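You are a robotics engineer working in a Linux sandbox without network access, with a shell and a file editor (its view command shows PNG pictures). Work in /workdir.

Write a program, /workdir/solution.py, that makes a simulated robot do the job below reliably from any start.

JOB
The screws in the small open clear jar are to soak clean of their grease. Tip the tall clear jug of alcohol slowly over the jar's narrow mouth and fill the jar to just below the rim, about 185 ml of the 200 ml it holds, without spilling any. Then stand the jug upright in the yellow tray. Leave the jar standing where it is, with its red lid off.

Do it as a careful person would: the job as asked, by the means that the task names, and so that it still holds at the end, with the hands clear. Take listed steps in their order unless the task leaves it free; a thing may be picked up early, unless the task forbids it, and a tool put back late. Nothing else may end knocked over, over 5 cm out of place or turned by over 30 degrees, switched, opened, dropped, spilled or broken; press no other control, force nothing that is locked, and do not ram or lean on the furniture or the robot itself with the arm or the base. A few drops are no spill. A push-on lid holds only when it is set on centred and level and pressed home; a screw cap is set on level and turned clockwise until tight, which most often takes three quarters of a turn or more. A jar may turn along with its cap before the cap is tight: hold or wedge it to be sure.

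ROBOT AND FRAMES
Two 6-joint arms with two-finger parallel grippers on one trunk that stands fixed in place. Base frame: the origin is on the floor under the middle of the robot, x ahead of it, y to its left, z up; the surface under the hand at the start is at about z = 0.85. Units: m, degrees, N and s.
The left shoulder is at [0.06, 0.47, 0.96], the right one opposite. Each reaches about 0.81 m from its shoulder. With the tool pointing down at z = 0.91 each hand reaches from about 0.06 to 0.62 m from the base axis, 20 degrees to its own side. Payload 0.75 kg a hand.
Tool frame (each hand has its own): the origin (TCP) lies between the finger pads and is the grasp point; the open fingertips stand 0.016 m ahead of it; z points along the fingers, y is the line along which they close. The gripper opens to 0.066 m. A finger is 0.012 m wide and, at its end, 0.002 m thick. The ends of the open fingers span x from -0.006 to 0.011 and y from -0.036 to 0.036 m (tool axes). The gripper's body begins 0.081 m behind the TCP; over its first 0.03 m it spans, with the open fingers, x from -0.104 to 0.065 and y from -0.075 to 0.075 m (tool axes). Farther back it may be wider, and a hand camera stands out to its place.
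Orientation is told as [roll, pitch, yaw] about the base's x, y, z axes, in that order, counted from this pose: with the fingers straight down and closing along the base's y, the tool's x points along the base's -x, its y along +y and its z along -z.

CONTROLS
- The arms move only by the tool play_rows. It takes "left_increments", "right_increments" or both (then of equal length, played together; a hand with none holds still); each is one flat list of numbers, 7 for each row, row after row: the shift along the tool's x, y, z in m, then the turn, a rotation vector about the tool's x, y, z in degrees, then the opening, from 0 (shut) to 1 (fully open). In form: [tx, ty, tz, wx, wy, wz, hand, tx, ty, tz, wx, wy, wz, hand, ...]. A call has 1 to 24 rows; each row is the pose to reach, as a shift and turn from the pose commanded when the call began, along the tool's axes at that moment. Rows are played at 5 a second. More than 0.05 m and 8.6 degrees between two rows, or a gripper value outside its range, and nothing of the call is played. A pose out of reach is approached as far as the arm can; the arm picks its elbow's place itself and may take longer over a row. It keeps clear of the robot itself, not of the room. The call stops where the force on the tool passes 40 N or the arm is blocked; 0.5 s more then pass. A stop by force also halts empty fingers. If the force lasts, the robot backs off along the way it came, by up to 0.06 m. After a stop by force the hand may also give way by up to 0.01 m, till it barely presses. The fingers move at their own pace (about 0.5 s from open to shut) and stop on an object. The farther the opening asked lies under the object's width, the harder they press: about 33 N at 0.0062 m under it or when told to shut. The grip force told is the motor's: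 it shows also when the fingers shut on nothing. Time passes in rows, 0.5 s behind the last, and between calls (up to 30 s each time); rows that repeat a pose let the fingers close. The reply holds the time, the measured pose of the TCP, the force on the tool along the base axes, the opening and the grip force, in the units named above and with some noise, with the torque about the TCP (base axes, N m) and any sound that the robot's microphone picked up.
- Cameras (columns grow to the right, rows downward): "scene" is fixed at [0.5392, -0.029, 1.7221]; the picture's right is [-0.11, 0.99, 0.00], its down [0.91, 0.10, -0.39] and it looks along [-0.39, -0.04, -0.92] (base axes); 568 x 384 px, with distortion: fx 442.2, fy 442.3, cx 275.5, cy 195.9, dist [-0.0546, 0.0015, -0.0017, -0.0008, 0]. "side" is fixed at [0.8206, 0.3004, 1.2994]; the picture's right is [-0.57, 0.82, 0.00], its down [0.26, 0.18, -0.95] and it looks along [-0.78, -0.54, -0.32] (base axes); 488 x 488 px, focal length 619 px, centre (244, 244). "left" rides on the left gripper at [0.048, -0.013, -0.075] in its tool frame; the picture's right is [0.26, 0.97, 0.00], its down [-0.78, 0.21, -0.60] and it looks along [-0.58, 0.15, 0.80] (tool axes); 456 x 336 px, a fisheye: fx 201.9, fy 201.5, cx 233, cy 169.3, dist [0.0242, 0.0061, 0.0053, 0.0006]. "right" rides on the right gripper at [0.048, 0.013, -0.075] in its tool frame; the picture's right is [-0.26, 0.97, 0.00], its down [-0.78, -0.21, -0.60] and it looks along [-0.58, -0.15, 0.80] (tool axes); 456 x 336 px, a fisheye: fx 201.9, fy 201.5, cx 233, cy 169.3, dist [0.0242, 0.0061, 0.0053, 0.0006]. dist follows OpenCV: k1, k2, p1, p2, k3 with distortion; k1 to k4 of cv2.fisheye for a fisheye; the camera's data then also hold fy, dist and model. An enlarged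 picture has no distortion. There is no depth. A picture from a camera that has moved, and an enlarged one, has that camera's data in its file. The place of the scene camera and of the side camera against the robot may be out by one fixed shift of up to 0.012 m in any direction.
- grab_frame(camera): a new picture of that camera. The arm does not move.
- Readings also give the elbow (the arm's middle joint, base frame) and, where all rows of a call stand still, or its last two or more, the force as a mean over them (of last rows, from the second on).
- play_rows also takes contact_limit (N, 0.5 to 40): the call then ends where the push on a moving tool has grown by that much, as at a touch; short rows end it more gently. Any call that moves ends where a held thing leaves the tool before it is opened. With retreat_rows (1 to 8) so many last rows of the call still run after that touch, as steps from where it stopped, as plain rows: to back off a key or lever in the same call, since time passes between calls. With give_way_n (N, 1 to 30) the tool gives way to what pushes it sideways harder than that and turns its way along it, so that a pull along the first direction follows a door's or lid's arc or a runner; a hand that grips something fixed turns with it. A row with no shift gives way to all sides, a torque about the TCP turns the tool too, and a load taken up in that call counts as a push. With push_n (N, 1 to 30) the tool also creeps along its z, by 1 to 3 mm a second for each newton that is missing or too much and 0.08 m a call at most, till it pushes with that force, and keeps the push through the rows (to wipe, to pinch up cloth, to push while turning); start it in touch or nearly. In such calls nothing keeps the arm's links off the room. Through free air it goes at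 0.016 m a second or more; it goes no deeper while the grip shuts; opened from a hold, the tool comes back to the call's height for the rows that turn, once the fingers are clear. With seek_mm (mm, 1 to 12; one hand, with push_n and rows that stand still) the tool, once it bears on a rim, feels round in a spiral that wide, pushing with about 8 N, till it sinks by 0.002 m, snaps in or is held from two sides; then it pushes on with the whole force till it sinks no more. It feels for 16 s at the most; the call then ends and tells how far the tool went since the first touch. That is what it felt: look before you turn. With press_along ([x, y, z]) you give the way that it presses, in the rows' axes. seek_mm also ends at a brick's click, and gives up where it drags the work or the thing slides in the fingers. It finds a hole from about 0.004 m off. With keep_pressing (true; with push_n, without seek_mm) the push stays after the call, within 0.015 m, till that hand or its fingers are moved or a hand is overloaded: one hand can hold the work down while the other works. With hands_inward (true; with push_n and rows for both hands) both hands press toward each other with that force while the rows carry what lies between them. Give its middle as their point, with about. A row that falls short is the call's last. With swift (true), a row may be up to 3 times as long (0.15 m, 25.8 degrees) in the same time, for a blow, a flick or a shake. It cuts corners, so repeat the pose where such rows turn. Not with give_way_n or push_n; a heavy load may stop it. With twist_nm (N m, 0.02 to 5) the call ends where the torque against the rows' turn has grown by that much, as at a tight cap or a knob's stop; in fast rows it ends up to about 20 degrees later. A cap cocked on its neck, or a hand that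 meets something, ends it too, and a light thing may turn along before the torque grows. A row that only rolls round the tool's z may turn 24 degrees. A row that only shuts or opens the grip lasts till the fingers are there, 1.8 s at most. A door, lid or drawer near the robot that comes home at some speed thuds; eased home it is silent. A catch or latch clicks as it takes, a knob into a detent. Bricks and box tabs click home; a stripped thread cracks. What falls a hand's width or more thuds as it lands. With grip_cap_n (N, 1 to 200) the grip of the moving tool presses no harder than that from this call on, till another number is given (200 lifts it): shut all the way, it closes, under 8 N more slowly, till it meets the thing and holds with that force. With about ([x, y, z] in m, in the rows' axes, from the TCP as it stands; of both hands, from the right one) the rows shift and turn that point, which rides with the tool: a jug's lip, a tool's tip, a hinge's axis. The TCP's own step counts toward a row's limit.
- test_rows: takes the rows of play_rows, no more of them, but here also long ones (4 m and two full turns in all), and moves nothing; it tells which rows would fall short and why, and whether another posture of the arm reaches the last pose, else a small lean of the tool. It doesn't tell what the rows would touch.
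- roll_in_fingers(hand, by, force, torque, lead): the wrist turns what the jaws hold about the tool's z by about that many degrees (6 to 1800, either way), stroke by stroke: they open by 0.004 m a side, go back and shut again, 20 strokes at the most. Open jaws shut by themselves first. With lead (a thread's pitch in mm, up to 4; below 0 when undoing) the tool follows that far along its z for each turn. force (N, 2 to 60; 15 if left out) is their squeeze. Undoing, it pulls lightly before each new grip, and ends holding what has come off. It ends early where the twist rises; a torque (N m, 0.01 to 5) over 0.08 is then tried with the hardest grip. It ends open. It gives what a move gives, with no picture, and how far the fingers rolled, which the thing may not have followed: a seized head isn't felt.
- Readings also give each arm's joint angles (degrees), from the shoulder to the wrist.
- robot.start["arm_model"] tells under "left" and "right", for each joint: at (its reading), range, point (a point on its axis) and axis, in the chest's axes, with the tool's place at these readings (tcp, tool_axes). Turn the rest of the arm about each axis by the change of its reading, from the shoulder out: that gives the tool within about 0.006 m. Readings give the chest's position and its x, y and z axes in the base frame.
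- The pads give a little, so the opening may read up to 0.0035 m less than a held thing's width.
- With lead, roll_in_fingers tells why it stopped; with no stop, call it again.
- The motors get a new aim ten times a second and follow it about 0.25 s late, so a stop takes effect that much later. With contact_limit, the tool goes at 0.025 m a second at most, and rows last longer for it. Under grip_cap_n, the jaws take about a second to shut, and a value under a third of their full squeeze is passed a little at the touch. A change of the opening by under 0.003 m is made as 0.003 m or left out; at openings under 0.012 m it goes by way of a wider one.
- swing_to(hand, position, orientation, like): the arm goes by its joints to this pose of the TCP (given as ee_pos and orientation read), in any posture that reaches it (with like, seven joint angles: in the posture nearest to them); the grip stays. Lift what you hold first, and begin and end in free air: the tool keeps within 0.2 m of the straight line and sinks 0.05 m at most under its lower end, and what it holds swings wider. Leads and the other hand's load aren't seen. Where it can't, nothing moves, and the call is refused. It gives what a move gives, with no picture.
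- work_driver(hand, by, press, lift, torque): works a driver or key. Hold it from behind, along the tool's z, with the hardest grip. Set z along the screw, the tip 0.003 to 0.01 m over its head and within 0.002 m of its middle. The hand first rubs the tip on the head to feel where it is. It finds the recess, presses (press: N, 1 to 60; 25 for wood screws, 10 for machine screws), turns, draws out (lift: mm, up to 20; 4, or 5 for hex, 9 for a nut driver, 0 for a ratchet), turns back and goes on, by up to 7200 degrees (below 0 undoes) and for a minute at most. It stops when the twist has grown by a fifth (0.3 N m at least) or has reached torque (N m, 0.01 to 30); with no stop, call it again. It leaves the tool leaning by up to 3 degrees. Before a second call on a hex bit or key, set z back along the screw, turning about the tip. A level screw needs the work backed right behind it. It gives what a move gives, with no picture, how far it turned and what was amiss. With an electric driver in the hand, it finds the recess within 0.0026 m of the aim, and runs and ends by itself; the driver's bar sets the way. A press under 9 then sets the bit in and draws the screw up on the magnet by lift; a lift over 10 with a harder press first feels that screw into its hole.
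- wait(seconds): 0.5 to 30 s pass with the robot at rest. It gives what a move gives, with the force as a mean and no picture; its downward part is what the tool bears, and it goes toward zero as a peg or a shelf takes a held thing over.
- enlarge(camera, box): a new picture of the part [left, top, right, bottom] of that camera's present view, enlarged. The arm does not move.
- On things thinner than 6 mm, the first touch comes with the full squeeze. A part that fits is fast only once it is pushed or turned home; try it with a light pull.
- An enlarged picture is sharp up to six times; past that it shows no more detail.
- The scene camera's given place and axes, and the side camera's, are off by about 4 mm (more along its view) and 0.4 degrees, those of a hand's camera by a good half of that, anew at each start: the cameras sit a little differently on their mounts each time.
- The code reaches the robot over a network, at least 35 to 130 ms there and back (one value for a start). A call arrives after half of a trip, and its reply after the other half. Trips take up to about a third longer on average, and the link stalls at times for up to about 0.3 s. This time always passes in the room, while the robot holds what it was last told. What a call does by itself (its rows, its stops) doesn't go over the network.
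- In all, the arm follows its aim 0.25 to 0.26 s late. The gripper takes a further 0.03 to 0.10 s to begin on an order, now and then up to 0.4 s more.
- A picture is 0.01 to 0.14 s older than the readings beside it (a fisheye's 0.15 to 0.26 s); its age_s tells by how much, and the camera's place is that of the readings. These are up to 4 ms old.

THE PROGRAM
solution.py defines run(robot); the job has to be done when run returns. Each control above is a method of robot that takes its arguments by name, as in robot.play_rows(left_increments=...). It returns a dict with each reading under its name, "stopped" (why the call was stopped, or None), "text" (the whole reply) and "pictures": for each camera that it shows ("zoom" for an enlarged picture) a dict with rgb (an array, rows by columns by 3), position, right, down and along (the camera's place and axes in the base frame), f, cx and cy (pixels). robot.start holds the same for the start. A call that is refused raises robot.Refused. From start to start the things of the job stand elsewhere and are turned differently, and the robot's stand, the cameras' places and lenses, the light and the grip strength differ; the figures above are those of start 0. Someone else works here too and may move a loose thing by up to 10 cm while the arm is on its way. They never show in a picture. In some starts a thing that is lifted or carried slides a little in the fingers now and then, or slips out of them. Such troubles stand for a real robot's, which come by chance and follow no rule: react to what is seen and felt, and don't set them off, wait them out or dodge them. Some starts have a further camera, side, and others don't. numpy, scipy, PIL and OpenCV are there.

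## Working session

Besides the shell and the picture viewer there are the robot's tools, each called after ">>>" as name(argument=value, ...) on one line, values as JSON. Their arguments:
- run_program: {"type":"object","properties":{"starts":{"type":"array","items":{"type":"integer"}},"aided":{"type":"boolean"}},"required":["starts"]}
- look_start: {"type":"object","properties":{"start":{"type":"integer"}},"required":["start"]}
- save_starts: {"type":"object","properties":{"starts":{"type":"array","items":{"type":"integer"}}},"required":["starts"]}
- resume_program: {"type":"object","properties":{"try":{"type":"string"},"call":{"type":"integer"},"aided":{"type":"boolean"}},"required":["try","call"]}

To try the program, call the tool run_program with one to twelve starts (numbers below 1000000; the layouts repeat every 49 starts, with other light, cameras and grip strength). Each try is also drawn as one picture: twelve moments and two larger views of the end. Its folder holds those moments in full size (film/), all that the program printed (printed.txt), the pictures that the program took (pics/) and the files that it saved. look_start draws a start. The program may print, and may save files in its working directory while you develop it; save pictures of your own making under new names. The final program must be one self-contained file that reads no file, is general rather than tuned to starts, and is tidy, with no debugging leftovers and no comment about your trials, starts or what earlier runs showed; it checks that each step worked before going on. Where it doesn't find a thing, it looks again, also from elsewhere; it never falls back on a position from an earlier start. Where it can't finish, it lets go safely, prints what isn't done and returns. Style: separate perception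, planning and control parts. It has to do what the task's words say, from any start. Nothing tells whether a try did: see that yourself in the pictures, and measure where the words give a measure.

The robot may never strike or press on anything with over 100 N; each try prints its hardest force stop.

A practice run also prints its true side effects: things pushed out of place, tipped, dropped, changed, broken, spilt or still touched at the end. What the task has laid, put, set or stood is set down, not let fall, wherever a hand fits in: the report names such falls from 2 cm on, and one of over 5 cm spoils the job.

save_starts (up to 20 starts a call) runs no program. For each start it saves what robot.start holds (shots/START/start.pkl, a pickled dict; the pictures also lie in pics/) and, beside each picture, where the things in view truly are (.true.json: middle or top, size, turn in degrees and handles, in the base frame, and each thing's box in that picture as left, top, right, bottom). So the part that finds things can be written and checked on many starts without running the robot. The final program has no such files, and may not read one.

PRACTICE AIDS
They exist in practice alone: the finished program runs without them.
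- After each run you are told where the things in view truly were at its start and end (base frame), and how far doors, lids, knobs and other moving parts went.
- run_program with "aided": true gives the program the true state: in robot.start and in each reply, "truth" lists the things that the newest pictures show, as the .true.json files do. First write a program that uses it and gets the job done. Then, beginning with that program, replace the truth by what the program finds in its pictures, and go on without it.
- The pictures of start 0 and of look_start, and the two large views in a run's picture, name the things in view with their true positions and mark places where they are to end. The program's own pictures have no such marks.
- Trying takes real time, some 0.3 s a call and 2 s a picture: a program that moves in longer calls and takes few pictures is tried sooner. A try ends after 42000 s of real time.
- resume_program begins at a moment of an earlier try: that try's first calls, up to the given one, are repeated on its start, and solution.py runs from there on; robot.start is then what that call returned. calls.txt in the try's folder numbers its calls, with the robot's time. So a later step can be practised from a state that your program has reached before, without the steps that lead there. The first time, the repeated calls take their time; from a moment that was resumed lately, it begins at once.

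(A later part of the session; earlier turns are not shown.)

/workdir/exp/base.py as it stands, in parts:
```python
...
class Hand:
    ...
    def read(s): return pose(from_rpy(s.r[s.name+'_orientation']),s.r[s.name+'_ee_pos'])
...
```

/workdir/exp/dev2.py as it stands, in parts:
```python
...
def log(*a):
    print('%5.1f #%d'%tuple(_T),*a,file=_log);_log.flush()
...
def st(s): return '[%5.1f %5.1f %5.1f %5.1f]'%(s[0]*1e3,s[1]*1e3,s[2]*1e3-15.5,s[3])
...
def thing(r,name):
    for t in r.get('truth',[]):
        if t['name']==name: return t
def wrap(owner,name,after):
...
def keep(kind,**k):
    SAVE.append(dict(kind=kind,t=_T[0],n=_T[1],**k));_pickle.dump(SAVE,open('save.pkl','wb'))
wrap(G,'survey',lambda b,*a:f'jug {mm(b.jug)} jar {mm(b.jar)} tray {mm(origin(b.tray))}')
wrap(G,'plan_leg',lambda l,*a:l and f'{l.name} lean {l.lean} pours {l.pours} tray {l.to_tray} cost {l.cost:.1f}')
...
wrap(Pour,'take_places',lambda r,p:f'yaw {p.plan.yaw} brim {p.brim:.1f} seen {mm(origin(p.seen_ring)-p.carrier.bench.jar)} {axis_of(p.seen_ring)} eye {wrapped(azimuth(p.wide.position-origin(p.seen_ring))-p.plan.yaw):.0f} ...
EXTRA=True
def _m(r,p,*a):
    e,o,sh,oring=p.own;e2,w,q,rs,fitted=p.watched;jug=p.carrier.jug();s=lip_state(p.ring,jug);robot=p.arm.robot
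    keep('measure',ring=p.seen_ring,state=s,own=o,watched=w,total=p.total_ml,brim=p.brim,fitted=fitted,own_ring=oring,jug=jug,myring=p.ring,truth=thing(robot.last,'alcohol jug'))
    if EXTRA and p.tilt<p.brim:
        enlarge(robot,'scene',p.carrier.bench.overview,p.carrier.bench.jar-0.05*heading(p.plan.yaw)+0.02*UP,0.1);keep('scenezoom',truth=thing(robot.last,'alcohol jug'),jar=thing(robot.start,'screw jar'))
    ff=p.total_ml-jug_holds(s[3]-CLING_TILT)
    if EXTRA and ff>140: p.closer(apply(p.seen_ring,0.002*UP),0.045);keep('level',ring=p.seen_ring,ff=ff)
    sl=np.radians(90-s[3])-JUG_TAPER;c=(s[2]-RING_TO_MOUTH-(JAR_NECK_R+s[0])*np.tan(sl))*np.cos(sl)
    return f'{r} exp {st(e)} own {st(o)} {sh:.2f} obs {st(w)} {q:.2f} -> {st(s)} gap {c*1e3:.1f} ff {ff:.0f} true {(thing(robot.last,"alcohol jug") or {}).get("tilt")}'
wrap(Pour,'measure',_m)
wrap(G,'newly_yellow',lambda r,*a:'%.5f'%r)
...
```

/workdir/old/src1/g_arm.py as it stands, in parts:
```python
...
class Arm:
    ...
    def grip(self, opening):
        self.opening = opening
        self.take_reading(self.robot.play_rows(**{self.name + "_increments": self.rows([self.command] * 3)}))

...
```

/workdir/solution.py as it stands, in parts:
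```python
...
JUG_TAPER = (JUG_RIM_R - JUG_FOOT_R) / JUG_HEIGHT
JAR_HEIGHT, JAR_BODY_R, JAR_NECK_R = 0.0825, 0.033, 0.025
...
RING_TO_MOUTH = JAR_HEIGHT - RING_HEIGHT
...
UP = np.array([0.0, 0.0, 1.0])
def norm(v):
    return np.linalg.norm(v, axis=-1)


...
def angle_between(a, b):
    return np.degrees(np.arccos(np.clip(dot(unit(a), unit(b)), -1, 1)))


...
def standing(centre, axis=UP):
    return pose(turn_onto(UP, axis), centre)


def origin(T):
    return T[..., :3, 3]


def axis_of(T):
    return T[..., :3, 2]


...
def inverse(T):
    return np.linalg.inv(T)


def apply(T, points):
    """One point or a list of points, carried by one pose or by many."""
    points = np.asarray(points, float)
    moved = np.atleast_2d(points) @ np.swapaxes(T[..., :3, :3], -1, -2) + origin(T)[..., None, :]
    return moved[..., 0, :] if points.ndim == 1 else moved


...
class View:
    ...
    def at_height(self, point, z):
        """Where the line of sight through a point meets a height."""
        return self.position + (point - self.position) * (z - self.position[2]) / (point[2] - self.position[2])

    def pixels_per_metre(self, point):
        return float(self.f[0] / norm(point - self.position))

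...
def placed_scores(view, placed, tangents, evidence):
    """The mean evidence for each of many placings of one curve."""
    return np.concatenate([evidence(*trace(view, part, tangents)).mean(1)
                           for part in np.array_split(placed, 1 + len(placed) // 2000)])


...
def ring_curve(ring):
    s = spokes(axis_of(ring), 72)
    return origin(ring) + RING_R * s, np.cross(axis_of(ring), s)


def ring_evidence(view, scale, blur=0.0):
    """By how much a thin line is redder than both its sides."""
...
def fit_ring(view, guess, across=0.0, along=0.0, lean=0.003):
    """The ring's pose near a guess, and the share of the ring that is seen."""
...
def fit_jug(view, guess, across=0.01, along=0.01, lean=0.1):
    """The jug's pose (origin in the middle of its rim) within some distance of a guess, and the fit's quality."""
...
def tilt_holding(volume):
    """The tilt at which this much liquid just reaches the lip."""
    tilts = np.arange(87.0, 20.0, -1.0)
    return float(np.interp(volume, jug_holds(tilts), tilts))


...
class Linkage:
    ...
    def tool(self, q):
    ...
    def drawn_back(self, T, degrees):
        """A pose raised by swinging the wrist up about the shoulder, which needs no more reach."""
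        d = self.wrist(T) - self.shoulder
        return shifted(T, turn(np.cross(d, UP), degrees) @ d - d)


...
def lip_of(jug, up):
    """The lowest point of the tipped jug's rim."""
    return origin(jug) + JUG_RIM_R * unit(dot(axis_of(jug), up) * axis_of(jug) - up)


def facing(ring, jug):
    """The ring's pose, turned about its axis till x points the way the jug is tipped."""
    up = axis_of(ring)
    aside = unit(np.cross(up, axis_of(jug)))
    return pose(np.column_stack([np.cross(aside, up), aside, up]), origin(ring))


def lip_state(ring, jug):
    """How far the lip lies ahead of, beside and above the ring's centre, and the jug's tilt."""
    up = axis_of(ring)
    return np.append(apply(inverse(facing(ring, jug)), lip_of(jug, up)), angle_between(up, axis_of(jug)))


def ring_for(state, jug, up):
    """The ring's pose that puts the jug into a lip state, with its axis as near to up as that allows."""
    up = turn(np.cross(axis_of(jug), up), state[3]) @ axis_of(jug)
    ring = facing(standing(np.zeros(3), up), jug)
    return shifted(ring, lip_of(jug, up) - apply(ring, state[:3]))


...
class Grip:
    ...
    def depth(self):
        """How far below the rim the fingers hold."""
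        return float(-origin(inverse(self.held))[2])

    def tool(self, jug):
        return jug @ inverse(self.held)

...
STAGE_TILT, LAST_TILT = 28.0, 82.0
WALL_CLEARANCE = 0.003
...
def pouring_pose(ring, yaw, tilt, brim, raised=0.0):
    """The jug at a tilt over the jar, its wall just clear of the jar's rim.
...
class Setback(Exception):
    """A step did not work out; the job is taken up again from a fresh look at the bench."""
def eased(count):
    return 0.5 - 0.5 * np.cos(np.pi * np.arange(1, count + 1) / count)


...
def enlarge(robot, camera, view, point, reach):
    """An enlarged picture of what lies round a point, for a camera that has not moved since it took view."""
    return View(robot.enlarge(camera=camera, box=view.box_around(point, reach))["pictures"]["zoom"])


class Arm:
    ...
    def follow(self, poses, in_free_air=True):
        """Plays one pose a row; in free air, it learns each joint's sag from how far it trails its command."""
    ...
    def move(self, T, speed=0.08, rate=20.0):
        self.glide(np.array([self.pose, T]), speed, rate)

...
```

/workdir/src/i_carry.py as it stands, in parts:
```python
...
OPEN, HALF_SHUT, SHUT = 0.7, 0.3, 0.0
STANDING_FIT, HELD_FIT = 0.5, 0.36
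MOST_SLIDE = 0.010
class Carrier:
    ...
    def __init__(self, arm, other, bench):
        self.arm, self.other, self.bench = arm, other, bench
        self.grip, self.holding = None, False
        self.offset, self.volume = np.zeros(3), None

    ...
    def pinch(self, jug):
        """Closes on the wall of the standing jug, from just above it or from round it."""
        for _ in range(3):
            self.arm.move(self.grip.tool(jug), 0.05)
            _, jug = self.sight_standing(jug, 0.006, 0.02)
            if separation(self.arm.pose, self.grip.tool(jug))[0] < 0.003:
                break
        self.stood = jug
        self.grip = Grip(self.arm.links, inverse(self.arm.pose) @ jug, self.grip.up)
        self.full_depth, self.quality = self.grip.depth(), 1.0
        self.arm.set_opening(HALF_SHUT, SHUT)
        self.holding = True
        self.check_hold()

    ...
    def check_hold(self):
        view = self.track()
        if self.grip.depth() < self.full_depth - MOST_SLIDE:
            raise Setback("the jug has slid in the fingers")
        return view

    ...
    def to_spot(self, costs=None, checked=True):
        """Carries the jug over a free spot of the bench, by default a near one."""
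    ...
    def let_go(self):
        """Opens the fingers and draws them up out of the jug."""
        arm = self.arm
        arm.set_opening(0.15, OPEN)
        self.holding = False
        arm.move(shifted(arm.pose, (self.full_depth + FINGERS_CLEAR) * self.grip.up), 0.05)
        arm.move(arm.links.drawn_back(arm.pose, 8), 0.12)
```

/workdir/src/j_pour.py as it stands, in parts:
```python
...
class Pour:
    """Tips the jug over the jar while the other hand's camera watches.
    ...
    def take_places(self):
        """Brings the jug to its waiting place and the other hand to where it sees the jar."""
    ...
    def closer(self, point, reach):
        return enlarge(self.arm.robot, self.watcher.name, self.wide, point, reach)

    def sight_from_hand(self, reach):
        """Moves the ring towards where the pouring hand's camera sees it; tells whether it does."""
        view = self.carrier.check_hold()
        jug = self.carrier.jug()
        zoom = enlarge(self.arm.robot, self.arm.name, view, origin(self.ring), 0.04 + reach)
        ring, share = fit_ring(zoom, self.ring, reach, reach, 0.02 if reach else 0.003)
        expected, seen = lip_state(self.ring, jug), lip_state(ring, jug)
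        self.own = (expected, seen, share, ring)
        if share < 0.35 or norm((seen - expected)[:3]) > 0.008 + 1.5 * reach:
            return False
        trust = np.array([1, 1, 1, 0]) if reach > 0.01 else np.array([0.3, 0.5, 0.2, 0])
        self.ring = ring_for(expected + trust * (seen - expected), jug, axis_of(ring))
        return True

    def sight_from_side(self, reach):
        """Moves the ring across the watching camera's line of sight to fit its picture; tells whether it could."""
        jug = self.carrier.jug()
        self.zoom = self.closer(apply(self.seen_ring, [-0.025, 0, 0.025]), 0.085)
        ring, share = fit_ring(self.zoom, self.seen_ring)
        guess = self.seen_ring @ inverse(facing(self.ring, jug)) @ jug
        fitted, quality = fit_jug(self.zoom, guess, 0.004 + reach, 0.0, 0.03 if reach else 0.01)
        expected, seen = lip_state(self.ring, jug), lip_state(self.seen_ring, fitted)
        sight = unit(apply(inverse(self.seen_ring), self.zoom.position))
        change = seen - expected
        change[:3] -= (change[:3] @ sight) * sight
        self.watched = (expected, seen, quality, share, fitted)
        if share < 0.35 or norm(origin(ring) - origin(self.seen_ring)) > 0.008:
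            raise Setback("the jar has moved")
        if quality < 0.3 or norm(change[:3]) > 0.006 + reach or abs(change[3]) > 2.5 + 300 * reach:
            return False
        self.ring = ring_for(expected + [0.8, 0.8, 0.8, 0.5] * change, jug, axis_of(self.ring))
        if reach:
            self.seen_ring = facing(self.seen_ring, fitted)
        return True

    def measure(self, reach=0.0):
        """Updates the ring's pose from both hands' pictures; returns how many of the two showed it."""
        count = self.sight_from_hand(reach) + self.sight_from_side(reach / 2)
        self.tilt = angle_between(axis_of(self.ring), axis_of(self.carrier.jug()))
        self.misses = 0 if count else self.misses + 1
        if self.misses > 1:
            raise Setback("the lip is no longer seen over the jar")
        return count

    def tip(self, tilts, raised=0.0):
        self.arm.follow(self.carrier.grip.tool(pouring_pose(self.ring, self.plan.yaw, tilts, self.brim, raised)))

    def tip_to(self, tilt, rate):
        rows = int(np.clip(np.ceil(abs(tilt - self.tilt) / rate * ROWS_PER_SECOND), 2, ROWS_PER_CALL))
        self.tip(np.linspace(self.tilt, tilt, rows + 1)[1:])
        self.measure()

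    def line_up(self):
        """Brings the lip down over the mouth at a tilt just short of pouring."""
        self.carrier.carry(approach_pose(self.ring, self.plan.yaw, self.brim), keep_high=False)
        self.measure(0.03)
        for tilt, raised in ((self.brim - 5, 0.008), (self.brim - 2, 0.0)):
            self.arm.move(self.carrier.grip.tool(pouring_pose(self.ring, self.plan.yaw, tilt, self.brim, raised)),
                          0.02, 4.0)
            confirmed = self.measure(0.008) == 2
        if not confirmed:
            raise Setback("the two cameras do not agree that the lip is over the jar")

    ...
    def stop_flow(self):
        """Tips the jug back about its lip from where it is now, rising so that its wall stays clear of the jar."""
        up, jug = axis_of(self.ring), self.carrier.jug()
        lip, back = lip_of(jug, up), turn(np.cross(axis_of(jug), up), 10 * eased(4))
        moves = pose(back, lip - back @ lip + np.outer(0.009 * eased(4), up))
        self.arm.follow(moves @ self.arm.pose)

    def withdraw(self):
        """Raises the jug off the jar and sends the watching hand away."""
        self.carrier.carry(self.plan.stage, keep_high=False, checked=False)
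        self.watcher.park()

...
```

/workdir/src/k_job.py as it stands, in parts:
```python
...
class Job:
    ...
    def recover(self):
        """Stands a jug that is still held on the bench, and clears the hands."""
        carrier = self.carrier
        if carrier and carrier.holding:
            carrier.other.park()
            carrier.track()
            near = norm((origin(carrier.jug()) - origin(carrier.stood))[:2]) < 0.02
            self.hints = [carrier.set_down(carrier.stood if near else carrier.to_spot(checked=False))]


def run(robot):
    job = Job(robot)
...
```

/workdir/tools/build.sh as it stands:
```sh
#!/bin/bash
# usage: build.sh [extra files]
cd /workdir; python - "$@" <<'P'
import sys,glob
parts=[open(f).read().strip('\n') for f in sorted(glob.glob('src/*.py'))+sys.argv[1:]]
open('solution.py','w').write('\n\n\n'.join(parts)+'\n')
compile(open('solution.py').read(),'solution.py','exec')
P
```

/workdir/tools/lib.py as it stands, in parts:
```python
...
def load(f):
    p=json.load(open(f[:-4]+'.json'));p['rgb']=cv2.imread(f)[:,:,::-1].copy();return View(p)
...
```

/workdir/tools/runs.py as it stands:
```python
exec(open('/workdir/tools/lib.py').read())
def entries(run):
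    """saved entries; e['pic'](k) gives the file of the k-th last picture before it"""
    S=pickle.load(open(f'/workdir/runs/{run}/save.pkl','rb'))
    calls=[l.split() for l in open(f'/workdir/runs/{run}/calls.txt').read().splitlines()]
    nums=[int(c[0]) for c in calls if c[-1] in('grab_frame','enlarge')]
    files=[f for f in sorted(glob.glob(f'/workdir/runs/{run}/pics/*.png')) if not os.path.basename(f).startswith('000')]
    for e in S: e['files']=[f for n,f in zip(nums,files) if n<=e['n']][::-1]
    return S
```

```bash
cd /workdir; python - <<'E'
s=open('src/j_pour.py').read()
a=s.index('    def sight_from_hand(self, reach):');b=s.index('    def tip(self, tilts')
s=s[:a]+'''    def sight_from_side(self, reach):
        """The lip's state in the watching camera, and the way along its line of sight per unit of sideways offset."""
        jug = self.carrier.jug()
        self.zoom = self.closer(apply(self.seen_ring, [-0.025, 0, 0.025]), 0.085)
        ring, share = fit_ring(self.zoom, self.seen_ring)
        if share < 0.35 or norm(origin(ring) - origin(self.seen_ring)) > 0.008:
            raise Setback("the jar has moved")
        guess = self.seen_ring @ inverse(facing(self.ring, jug)) @ jug
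        fitted, quality = fit_jug(self.zoom, guess, 0.004 + reach, 0.0, 0.03 if reach else 0.01)
        seen, expected = lip_state(self.seen_ring, fitted), lip_state(self.ring, jug)
        sight = np.append(apply(inverse(self.seen_ring), self.zoom.position), 0)
        sight /= sight[1]
        change = seen - expected - (seen - expected)[1] * sight
        self.watched = (expected, seen, quality, share, fitted)
        if quality < 0.3 or norm(change[:3]) > 0.006 + reach or abs(change[3]) > 2.5 + 300 * reach:
            return None
        if reach:
            self.seen_ring = facing(self.seen_ring, fitted)
        return seen, sight

    def offset_from_hand(self, view, seen, sight):
        """The lip's sideways offset at which the pouring hand's camera shows the far part of the ring."""
        offsets = np.arange(-0.025, 0.025, 0.0005)
        rings = [ring_for(seen + (offset - seen[1]) * sight, self.carrier.jug(), axis_of(self.ring))
                 for offset in offsets]
        scale = view.pixels_per_metre(origin(self.ring))
        scores = placed_scores(view, apply(np.array(rings), ring_curve(np.eye(4))[0]), ring_curve(self.ring)[1],
                               ring_evidence(view, scale, 0.001 * scale))
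        return offsets[scores.argmax()] if scores.max() > 0.14 else None

    def offset_from_above(self, seen):
        """The lip's sideways offset in the scene camera, against where that last saw the jar."""
        bench, jug = self.carrier.bench, self.carrier.jug()
        ring = facing(standing(bench.jar), jug)
        guess = ring @ inverse(ring_for(seen, jug, axis_of(self.ring))) @ jug
        zoom = enlarge(self.arm.robot, "scene", bench.overview, origin(guess) - 0.05 * axis_of(guess), 0.09)
        fitted, quality = fit_jug(zoom, guess, 0.01, 0.0, 0.04)
        lip = zoom.at_height(lip_of(fitted, UP), bench.jar[2] + seen[2])
        ahead, beside, _ = apply(inverse(facing(ring, fitted)), lip)
        self.above = (ahead, beside, quality)
        return beside if quality > 0.2 and abs(ahead - seen[0]) < 0.007 else None

    def measure(self, reach=0.0):
        """Updates the ring's pose from the cameras; tells whether they show it and agree.

        With a reach, the ring is searched that far off, and three cameras vote on the sideways offset.
        """
        view = self.carrier.check_hold()
        jug, found, agreed = self.carrier.jug(), self.sight_from_side(reach), False
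        if found:
            (seen, sight), expected = found, lip_state(self.ring, jug)
            beside, agreed = expected[1], True
            if reach:
                votes = [seen[1], self.offset_from_hand(view, seen, sight), self.offset_from_above(seen)]
                self.votes = votes
                votes = np.array([vote for vote in votes if vote is not None])
                beside = np.median(votes)
                agreed = (np.abs(votes - beside) < 0.005).sum() > 1
            change = seen + (beside - seen[1]) * sight - expected
            trust = [1, 1, 1, 0.7] if reach > 0.01 else [0.8, 0.6, 0.8, 0.5]
            self.ring = ring_for(expected + trust * change, jug, axis_of(self.ring))
        self.tilt = angle_between(axis_of(self.ring), axis_of(jug))
        self.misses = 0 if found else self.misses + 1
        if self.misses > 1:
            raise Setback("the lip is no longer seen over the jar")
        return agreed

'''+s[b:]
s=s.replace('self.measure(0.03)','self.measure(0.02)').replace('confirmed = self.measure(0.008) == 2','confirmed = self.measure(0.004)').replace('the two cameras do not agree','the cameras do not agree')
open('src/j_pour.py','w').write(s)

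s=open('src/i_carry.py').read()
s=s.replace('''        self.grip, self.holding = None, False
''','''        self.grip, self.holding, self.round_wall = None, False, False
''')
s=s.replace('''        for _ in range(3):
            self.arm.move(self.grip.tool(jug), 0.05)
''','''        self.round_wall, self.full_depth = True, self.grip.depth()
        for _ in range(3):
            self.arm.move(self.grip.tool(jug), 0.05)
''')
s=s.replace('''        arm.move(arm.links.drawn_back(arm.pose, 8), 0.12)''','''        self.round_wall = False
        arm.move(arm.links.drawn_back(arm.pose, 8), 0.12)''')
s=s.replace('STANDING_FIT, HELD_FIT = 0.5, 0.36','STANDING_FIT, HELD_FIT = 0.45, 0.36')
open('src/i_carry.py','w').write(s)
s=open('src/k_job.py').read()
s=s.replace('''carrier.to_spot(checked=False))]
''','''carrier.to_spot(checked=False))]
        elif carrier and carrier.round_wall:
            carrier.let_go()
''')
open('src/k_job.py','w').write(s)

s=open('exp/dev2.py').read()
a=s.index('EXTRA=True');b=s.index("wrap(Pour,'measure',_m)")
s=s[:a]+'''def _m(r,p,*a):
    e,w,q,rs,fitted=p.watched;jug=p.carrier.jug();s=lip_state(p.ring,jug);robot=p.arm.robot
    keep('measure',ring=p.seen_ring,state=s,watched=w,total=p.total_ml,brim=p.brim,fitted=fitted,jug=jug,myring=p.ring,truth=thing(robot.last,'alcohol jug'),scene=bool(a and a[0] and hasattr(p,'above')))
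    sl=np.radians(90-s[3])-JUG_TAPER;c=(s[2]-RING_TO_MOUTH-(JAR_NECK_R+s[0])*np.tan(sl))*np.cos(sl)
    extra=''
    if hasattr(p,'above'):
        extra=' votes '+' '.join('-' if v is None else '%.1f'%(v*1e3) for v in p.votes)+' (sc a %.1f q %.2f)'%(p.above[0]*1e3,p.above[2]);del p.above
    return f'{int(r)} exp {st(e)} obs {st(w)} {q:.2f} -> {st(s)} gap {c*1e3:.1f} true {(thing(robot.last,"alcohol jug") or {}).get("tilt")}'+extra
'''+s[b:]
s=s.replace("wrap(G,'survey',lambda b,*a:f'jug","""def _wet(b,robot):
    for dx in (-0.07,0.07): enlarge(robot,'scene',b.overview,b.jar*[1,1,0]+[dx,0,0.85],0.085);keep('wet',jar=b.jar)
    return ''
wrap(G,'survey',lambda b,*a:_wet(b,a[0])+f'jug""")
open('exp/dev2.py','w').write(s)
E
cat > exp/sweep1.py <<'E'
# ---- sweep of pour styles
def outflow(volume,tilt):
    over=tilt-tilt_holding(volume)
    return max(over*over-4,0) if over>0 else 0.0
STYLES=[ # name, onset rate, rate, ahead at brim+3/+9/+17, clearance, target, rows per call, extra pictures
 ('A',2,2,(6,0,-6),3,165,24,0),
 ('B',4,4,(3,-4,-8),3,165,24,0),
 ('C',6,6,(0,-6,-10),3,165,24,0),
 ('D',1,1,(6,3,0),3,165,24,0),
 ('E',8,2,(4,0,-4),3,165,24,0),
 ('F',2,2,(6,0,-6),10,165,24,0),
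 ('G',2,2,(6,0,-6),0.5,165,24,0),
 ('H',2,2,(0,0,0),3,165,24,0),
 ('I',4,4,(2,0,-2),3,165,24,0),
 ('J',2,2,(6,0,-6),3,35,24,0),
 ('K',6,6,(4,0,-6),3,35,24,0),
 ('L',2,2,(6,0,-6),3,60,4,3),
]
name,R0,R1,AH,CL,TARGET,NROWS,PICS=STYLES[(START//49)%12]
AIM_AHEAD=[a/1000 for a in AH];WALL_CLEARANCE=CL/1000
log('style',STYLES[(START//49)%12])
def back_rows(t): return list(t-11*eased(4))
def flowed(v,t0,tilts):
    for t in tilts:
        for k in range(4): v-=0.05*outflow(v,t0+(t-t0)*(k+1)/4)
        t0=t
    return v
def _fill(p):
    v=p.carrier.volume;robot=p.arm.robot
    while True:
        tilts=[];t=p.tilt;done=False
        while len(tilts)<NROWS:
            n=t+0.2*(R0 if t<p.brim+6 else R1)
            v2=flowed(v,t,[n])
            if p.total_ml-flowed(v2,n,back_rows(n))>TARGET or n>LAST_TILT: done=True;break
            tilts.append(n);t=n;v=v2
        poses=list(pouring_pose(p.ring,p.plan.yaw,np.array(tilts),p.brim)) if tilts else []
        if done:
            b=np.array(back_rows(t));back=list(pouring_pose(p.ring,p.plan.yaw,b,p.brim+b-t,0.004*eased(4)))
            if len(poses)>20: p.arm.follow(p.carrier.grip.tool(np.array(poses)));poses=[];log('split')
            keep('rows',start=p.tilt,tilts=tilts+list(b))
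            p.arm.follow(p.carrier.grip.tool(np.array(poses+back)));v=flowed(v,t,b)
            log('cut at %.1f model %.0f'%(t,p.total_ml-v));p.measure();break
        keep('rows',start=p.tilt,tilts=tilts)
        p.arm.follow(p.carrier.grip.tool(np.array(poses)));p.measure()
        if p.tilt>p.brim:
            for k in range(PICS): p.closer(apply(p.seen_ring,0.02*UP),0.04);keep('level',ring=p.seen_ring,ff=p.total_ml-v)
        v=flowed(v,t,[t]*(5+2*PICS));log('model %.0f'%(p.total_ml-v))
    robot.wait(seconds=1.0)
    p.closer(apply(p.seen_ring,-0.01*UP),0.055);keep('level',ring=p.seen_ring,ff=p.total_ml-v)
def _prun(p):
    p.take_places()
    try: p.line_up();_fill(p)
    except Setback:
        if p.carrier.holding: p.stop_flow();p.withdraw()
        raise
    p.withdraw()
Pour.run=_prun
MOST_LEGS=4
E
tools/build.sh exp/dev2.py exp/sweep1.py; grep -n "def run" solution.py
cat > my/t12.py <<'E'
# offline check of the new measure code on saved pictures
exec(open('/workdir/tools/runs.py').read())
import re,types
for run in sys.argv[1:]:
    S=entries(run);log=open(f'runs/{run}/log.txt').read()
    jars=[(int(n),np.array([float(x) for x in j.split()])/1000) for n,j in re.findall(r'#(\d+) survey jug \[[^\]]*\] jar \[([^\]]*)\]',log)]
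    k=0
    for i,e in enumerate(S):
        if e['kind']=='scenezoom' and e['truth'] and k<6:
            k+=1;m=S[i-1];jar=[j for n,j in jars if n<e['n']][-1]
            p=Pour.__new__(Pour);p.ring=m['myring'];p.seen_ring=m['ring'];p.misses=0
            p.carrier=types.SimpleNamespace(jug=lambda:m['jug'],check_hold=lambda:load(m['files'][2]),bench=types.SimpleNamespace(jar=jar,overview=None))
            p.arm=types.SimpleNamespace(robot=None);p.closer=lambda *a:load(m['files'][0]);enlarge=lambda *a:load(e['files'][0])
            t=time.process_time();r=p.measure(0.004)
            print(run,e['n'],r,[None if v is None else round(v*1e3,1) for v in p.votes],np.array(p.above)*[1e3,1e3,1],lip_state(p.ring,m['jug'])*[1e3,1e3,1e3,1],'%.2f'%(time.process_time()-t))
E
python my/t12.py 009_start4 009_start12 009_start20 009_start3 009_start0 009_start9
```

```text
1479:    def run(self):
1538:def run(robot):
1619:def run(robot):
009_start4 31 True [np.float64(-1.7), None, np.float64(-1.4)] [ 9.9985 -1.4321  0.3527] [ 8.7838 -1.1958 64.9148 46.2622] 0.20
009_start4 36 True [np.float64(-1.9), None, np.float64(-0.8)] [ 7.2639 -0.7921  0.3694] [ 6.5338 -1.0013 50.8952 50.24  ] 0.16
009_start4 41 True [np.float64(-2.5), None, np.float64(-0.6)] [ 6.1771 -0.6088  0.3728] [ 5.1109 -1.2138 40.3995 52.8283] 0.16
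009_start12 69 True [np.float64(16.4), None, np.float64(13.9)] [ 9.2502 13.9378  0.5015] [10.8736 10.8717 71.4161 45.7743] 0.14
009_start12 74 True [np.float64(12.1), None, np.float64(10.2)] [ 5.5838 10.1993  0.5104] [ 6.7227  7.0538 56.6855 49.2422] 0.14
009_start12 79 True [np.float64(12.0), None, np.float64(9.3)] [-2.525   9.323   0.5408] [ 2.4422  8.6198 44.0979 52.3146] 0.15
009_start20 35 True [np.float64(-5.6), np.float64(1.0), np.float64(2.9)] [3.3325 2.8646 0.5671] [ 5.9049  1.0877 72.4288 46.4394] 0.15
009_start20 40 True [np.float64(4.5), np.float64(0.0), np.float64(2.1)] [5.9269 2.0971 0.6418] [ 5.0047  1.5746 45.0592 50.5346] 0.14
009_start20 45 True [np.float64(4.2), np.float64(0.5), np.float64(1.9)] [8.4607 1.8723 0.6492] [ 7.3232  1.4387 44.3923 51.0573] 0.14
009_start3 78 True [np.float64(0.5), None, np.float64(2.1)] [-7.8405  2.1187  0.4423] [-7.5597  0.3785 69.9591 41.8463] 0.15
009_start3 83 True [np.float64(4.8), None, np.float64(3.1)] [5.8981 3.1175 0.4248] [ 4.0493  3.0608 49.0825 47.454 ] 0.15
009_start3 134 True [np.float64(3.8), None, np.float64(-1.6)] [ 6.3503 -1.6422  0.5031] [ 5.4908 -0.5397 70.69   44.6014] 0.15
009_start3 139 True [np.float64(5.4), None, np.float64(0.3)] [7.2313 0.266  0.5178] [ 6.5032  1.5125 54.5507 48.8828] 0.16
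009_start3 144 True [np.float64(5.0), None, np.float64(1.0)] [6.6165 1.012  0.5664] [ 5.8712  2.0936 43.3432 52.2764] 0.15
009_start3 194 True [np.float64(3.2), None, np.float64(-1.2)] [ 5.1775 -1.2163  0.4767] [ 4.4069 -0.3573 69.1087 44.8828] 0.15
009_start0 35 True [np.float64(0.5), np.float64(-1.5), np.float64(-1.9)] [ 7.0706 -1.9187  0.231 ] [ 6.1204 -1.2879 83.965  42.3497] 0.15
009_start0 40 True [np.float64(4.4), np.float64(2.0), np.float64(0.8)] [10.5332  0.8432  0.2385] [ 8.2658  1.7615 54.564  47.0546] 0.15
009_start0 45 True [np.float64(4.6), np.float64(2.5), np.float64(-7.7)] [ 3.9278 -7.6712  0.3022] [ 5.9623  1.99   42.6698 50.1654] 0.15
009_start0 97 True [np.float64(0.8), np.float64(0.0), np.float64(-3.5)] [-1.5914 -3.4538  0.2471] [-2.1443 -0.3082 71.6742 41.5547] 0.16
009_start0 102 True [np.float64(1.2), np.float64(0.0), np.float64(-12.1)] [  4.1867 -12.1314   0.2806] [ 6.7783 -0.258  57.6973 46.6988] 0.15
009_start0 107 True [np.float64(2.8), np.float64(2.0), np.float64(2.1)] [8.7504 2.0769 0.369 ] [ 7.7085  1.8874 44.0694 50.3116] 0.15
009_start9 35 True [np.float64(1.3), None, np.float64(-3.1)] [ 3.9794 -3.0645  0.5477] [ 5.5078 -0.4814 66.7368 42.7027] 0.14
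009_start9 40 True [np.float64(-0.5), np.float64(-9.0), np.float64(-5.2)] [ 2.3524 -5.1503  0.5347] [ 2.4314 -3.6456 47.6374 47.3243] 0.14
009_start9 45 True [np.float64(-0.3), np.float64(-7.5), np.float64(-4.0)] [ 5.0995 -3.9911  0.5183] [ 5.0657 -2.2822 43.8351 50.1618] 0.14
009_start9 95 True [np.float64(-1.7), None, np.float64(-4.1)] [ 7.6072 -4.1276  0.5121] [ 7.9932 -2.0516 83.8807 41.0782] 0.15
009_start9 100 True [np.float64(0.2), None, np.float64(-4.2)] [ 3.0328 -4.1901  0.5226] [ 4.0416 -1.378  53.2934 46.1299] 0.14
009_start9 105 True [np.float64(-1.7), np.float64(-10.5), np.float64(-6.5)] [-0.525  -6.5396  0.5408] [-1.6973 -5.323  36.5734 48.7223] 0.14
```

```bash
cd /workdir; python - <<'E'
s=open('src/j_pour.py').read()
a=s.index('        rings = [ring_for(seen + (offset');b=s.index('        return offsets[scores')
s=s[:a]+'''        ring = ring_for(seen - seen[1] * sight, self.carrier.jug(), axis_of(self.ring))
        points, tangents = ring_curve(ring)
        scale = view.pixels_per_metre(origin(ring))
        scores = placed_scores(view, points - offsets[:, None, None] * (ring[:3, :3] @ sight[:3]), tangents,
                               ring_evidence(view, scale, 0.001 * scale))
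'''+s[b:]
open('src/j_pour.py','w').write(s)
E
python my/t12.py 009_start4 009_start12 009_start3 | sed 's/np.float64//g' | cut -c1-100; tools/build.sh exp/dev2.py exp/sweep1.py
```

```text
009_start4 31 True [(-1.7), (0.0), (-1.4)] [ 9.9985 -1.4321  0.3527] [ 8.8071 -1.1098 64.8796 46.262
009_start4 36 True [(-1.9), (0.0), (-0.8)] [ 7.2639 -0.7921  0.3694] [ 6.61   -0.6833 50.7658 50.24 
009_start4 41 True [(-2.5), (-0.5), (-0.6)] [ 6.1771 -0.6088  0.3728] [ 5.2438 -0.636  40.165  52.82
009_start12 69 True [(16.4), None, (13.9)] [ 9.2502 13.9378  0.5015] [10.8736 10.8717 71.4161 45.774
009_start12 74 True [(12.1), (14.0), (10.2)] [ 5.5838 10.1993  0.5104] [ 6.5132  7.6264 56.9304 49.2
009_start12 79 True [(12.0), (12.5), (9.3)] [-2.525   9.323   0.5408] [ 2.1487  9.4222 44.4414 52.31
009_start3 78 True [(0.5), None, (2.1)] [-7.8405  2.1187  0.4423] [-7.5597  0.3785 69.9591 41.8463] 
009_start3 83 True [(4.8), None, (3.1)] [5.8981 3.1175 0.4248] [ 4.0493  3.0608 49.0825 47.454 ] 0.1
009_start3 134 True [(3.8), (-5.0), (-1.6)] [ 6.3503 -1.6422  0.5031] [ 6.3318 -2.1666 69.9212 44.60
009_start3 139 True [(5.4), (-3.5), (0.3)] [7.2313 0.266  0.5178] [ 7.2818 -0.0174 53.8294 48.8828] 
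009_start3 144 True [(5.0), (-3.0), (1.0)] [6.6165 1.012  0.5664] [ 6.5725  0.9075 42.7707 52.2764] 
009_start3 194 True [(3.2), (-6.5), (-1.2)] [ 5.1775 -1.2163  0.4767] [ 5.142  -1.6851 68.454  44.88
```

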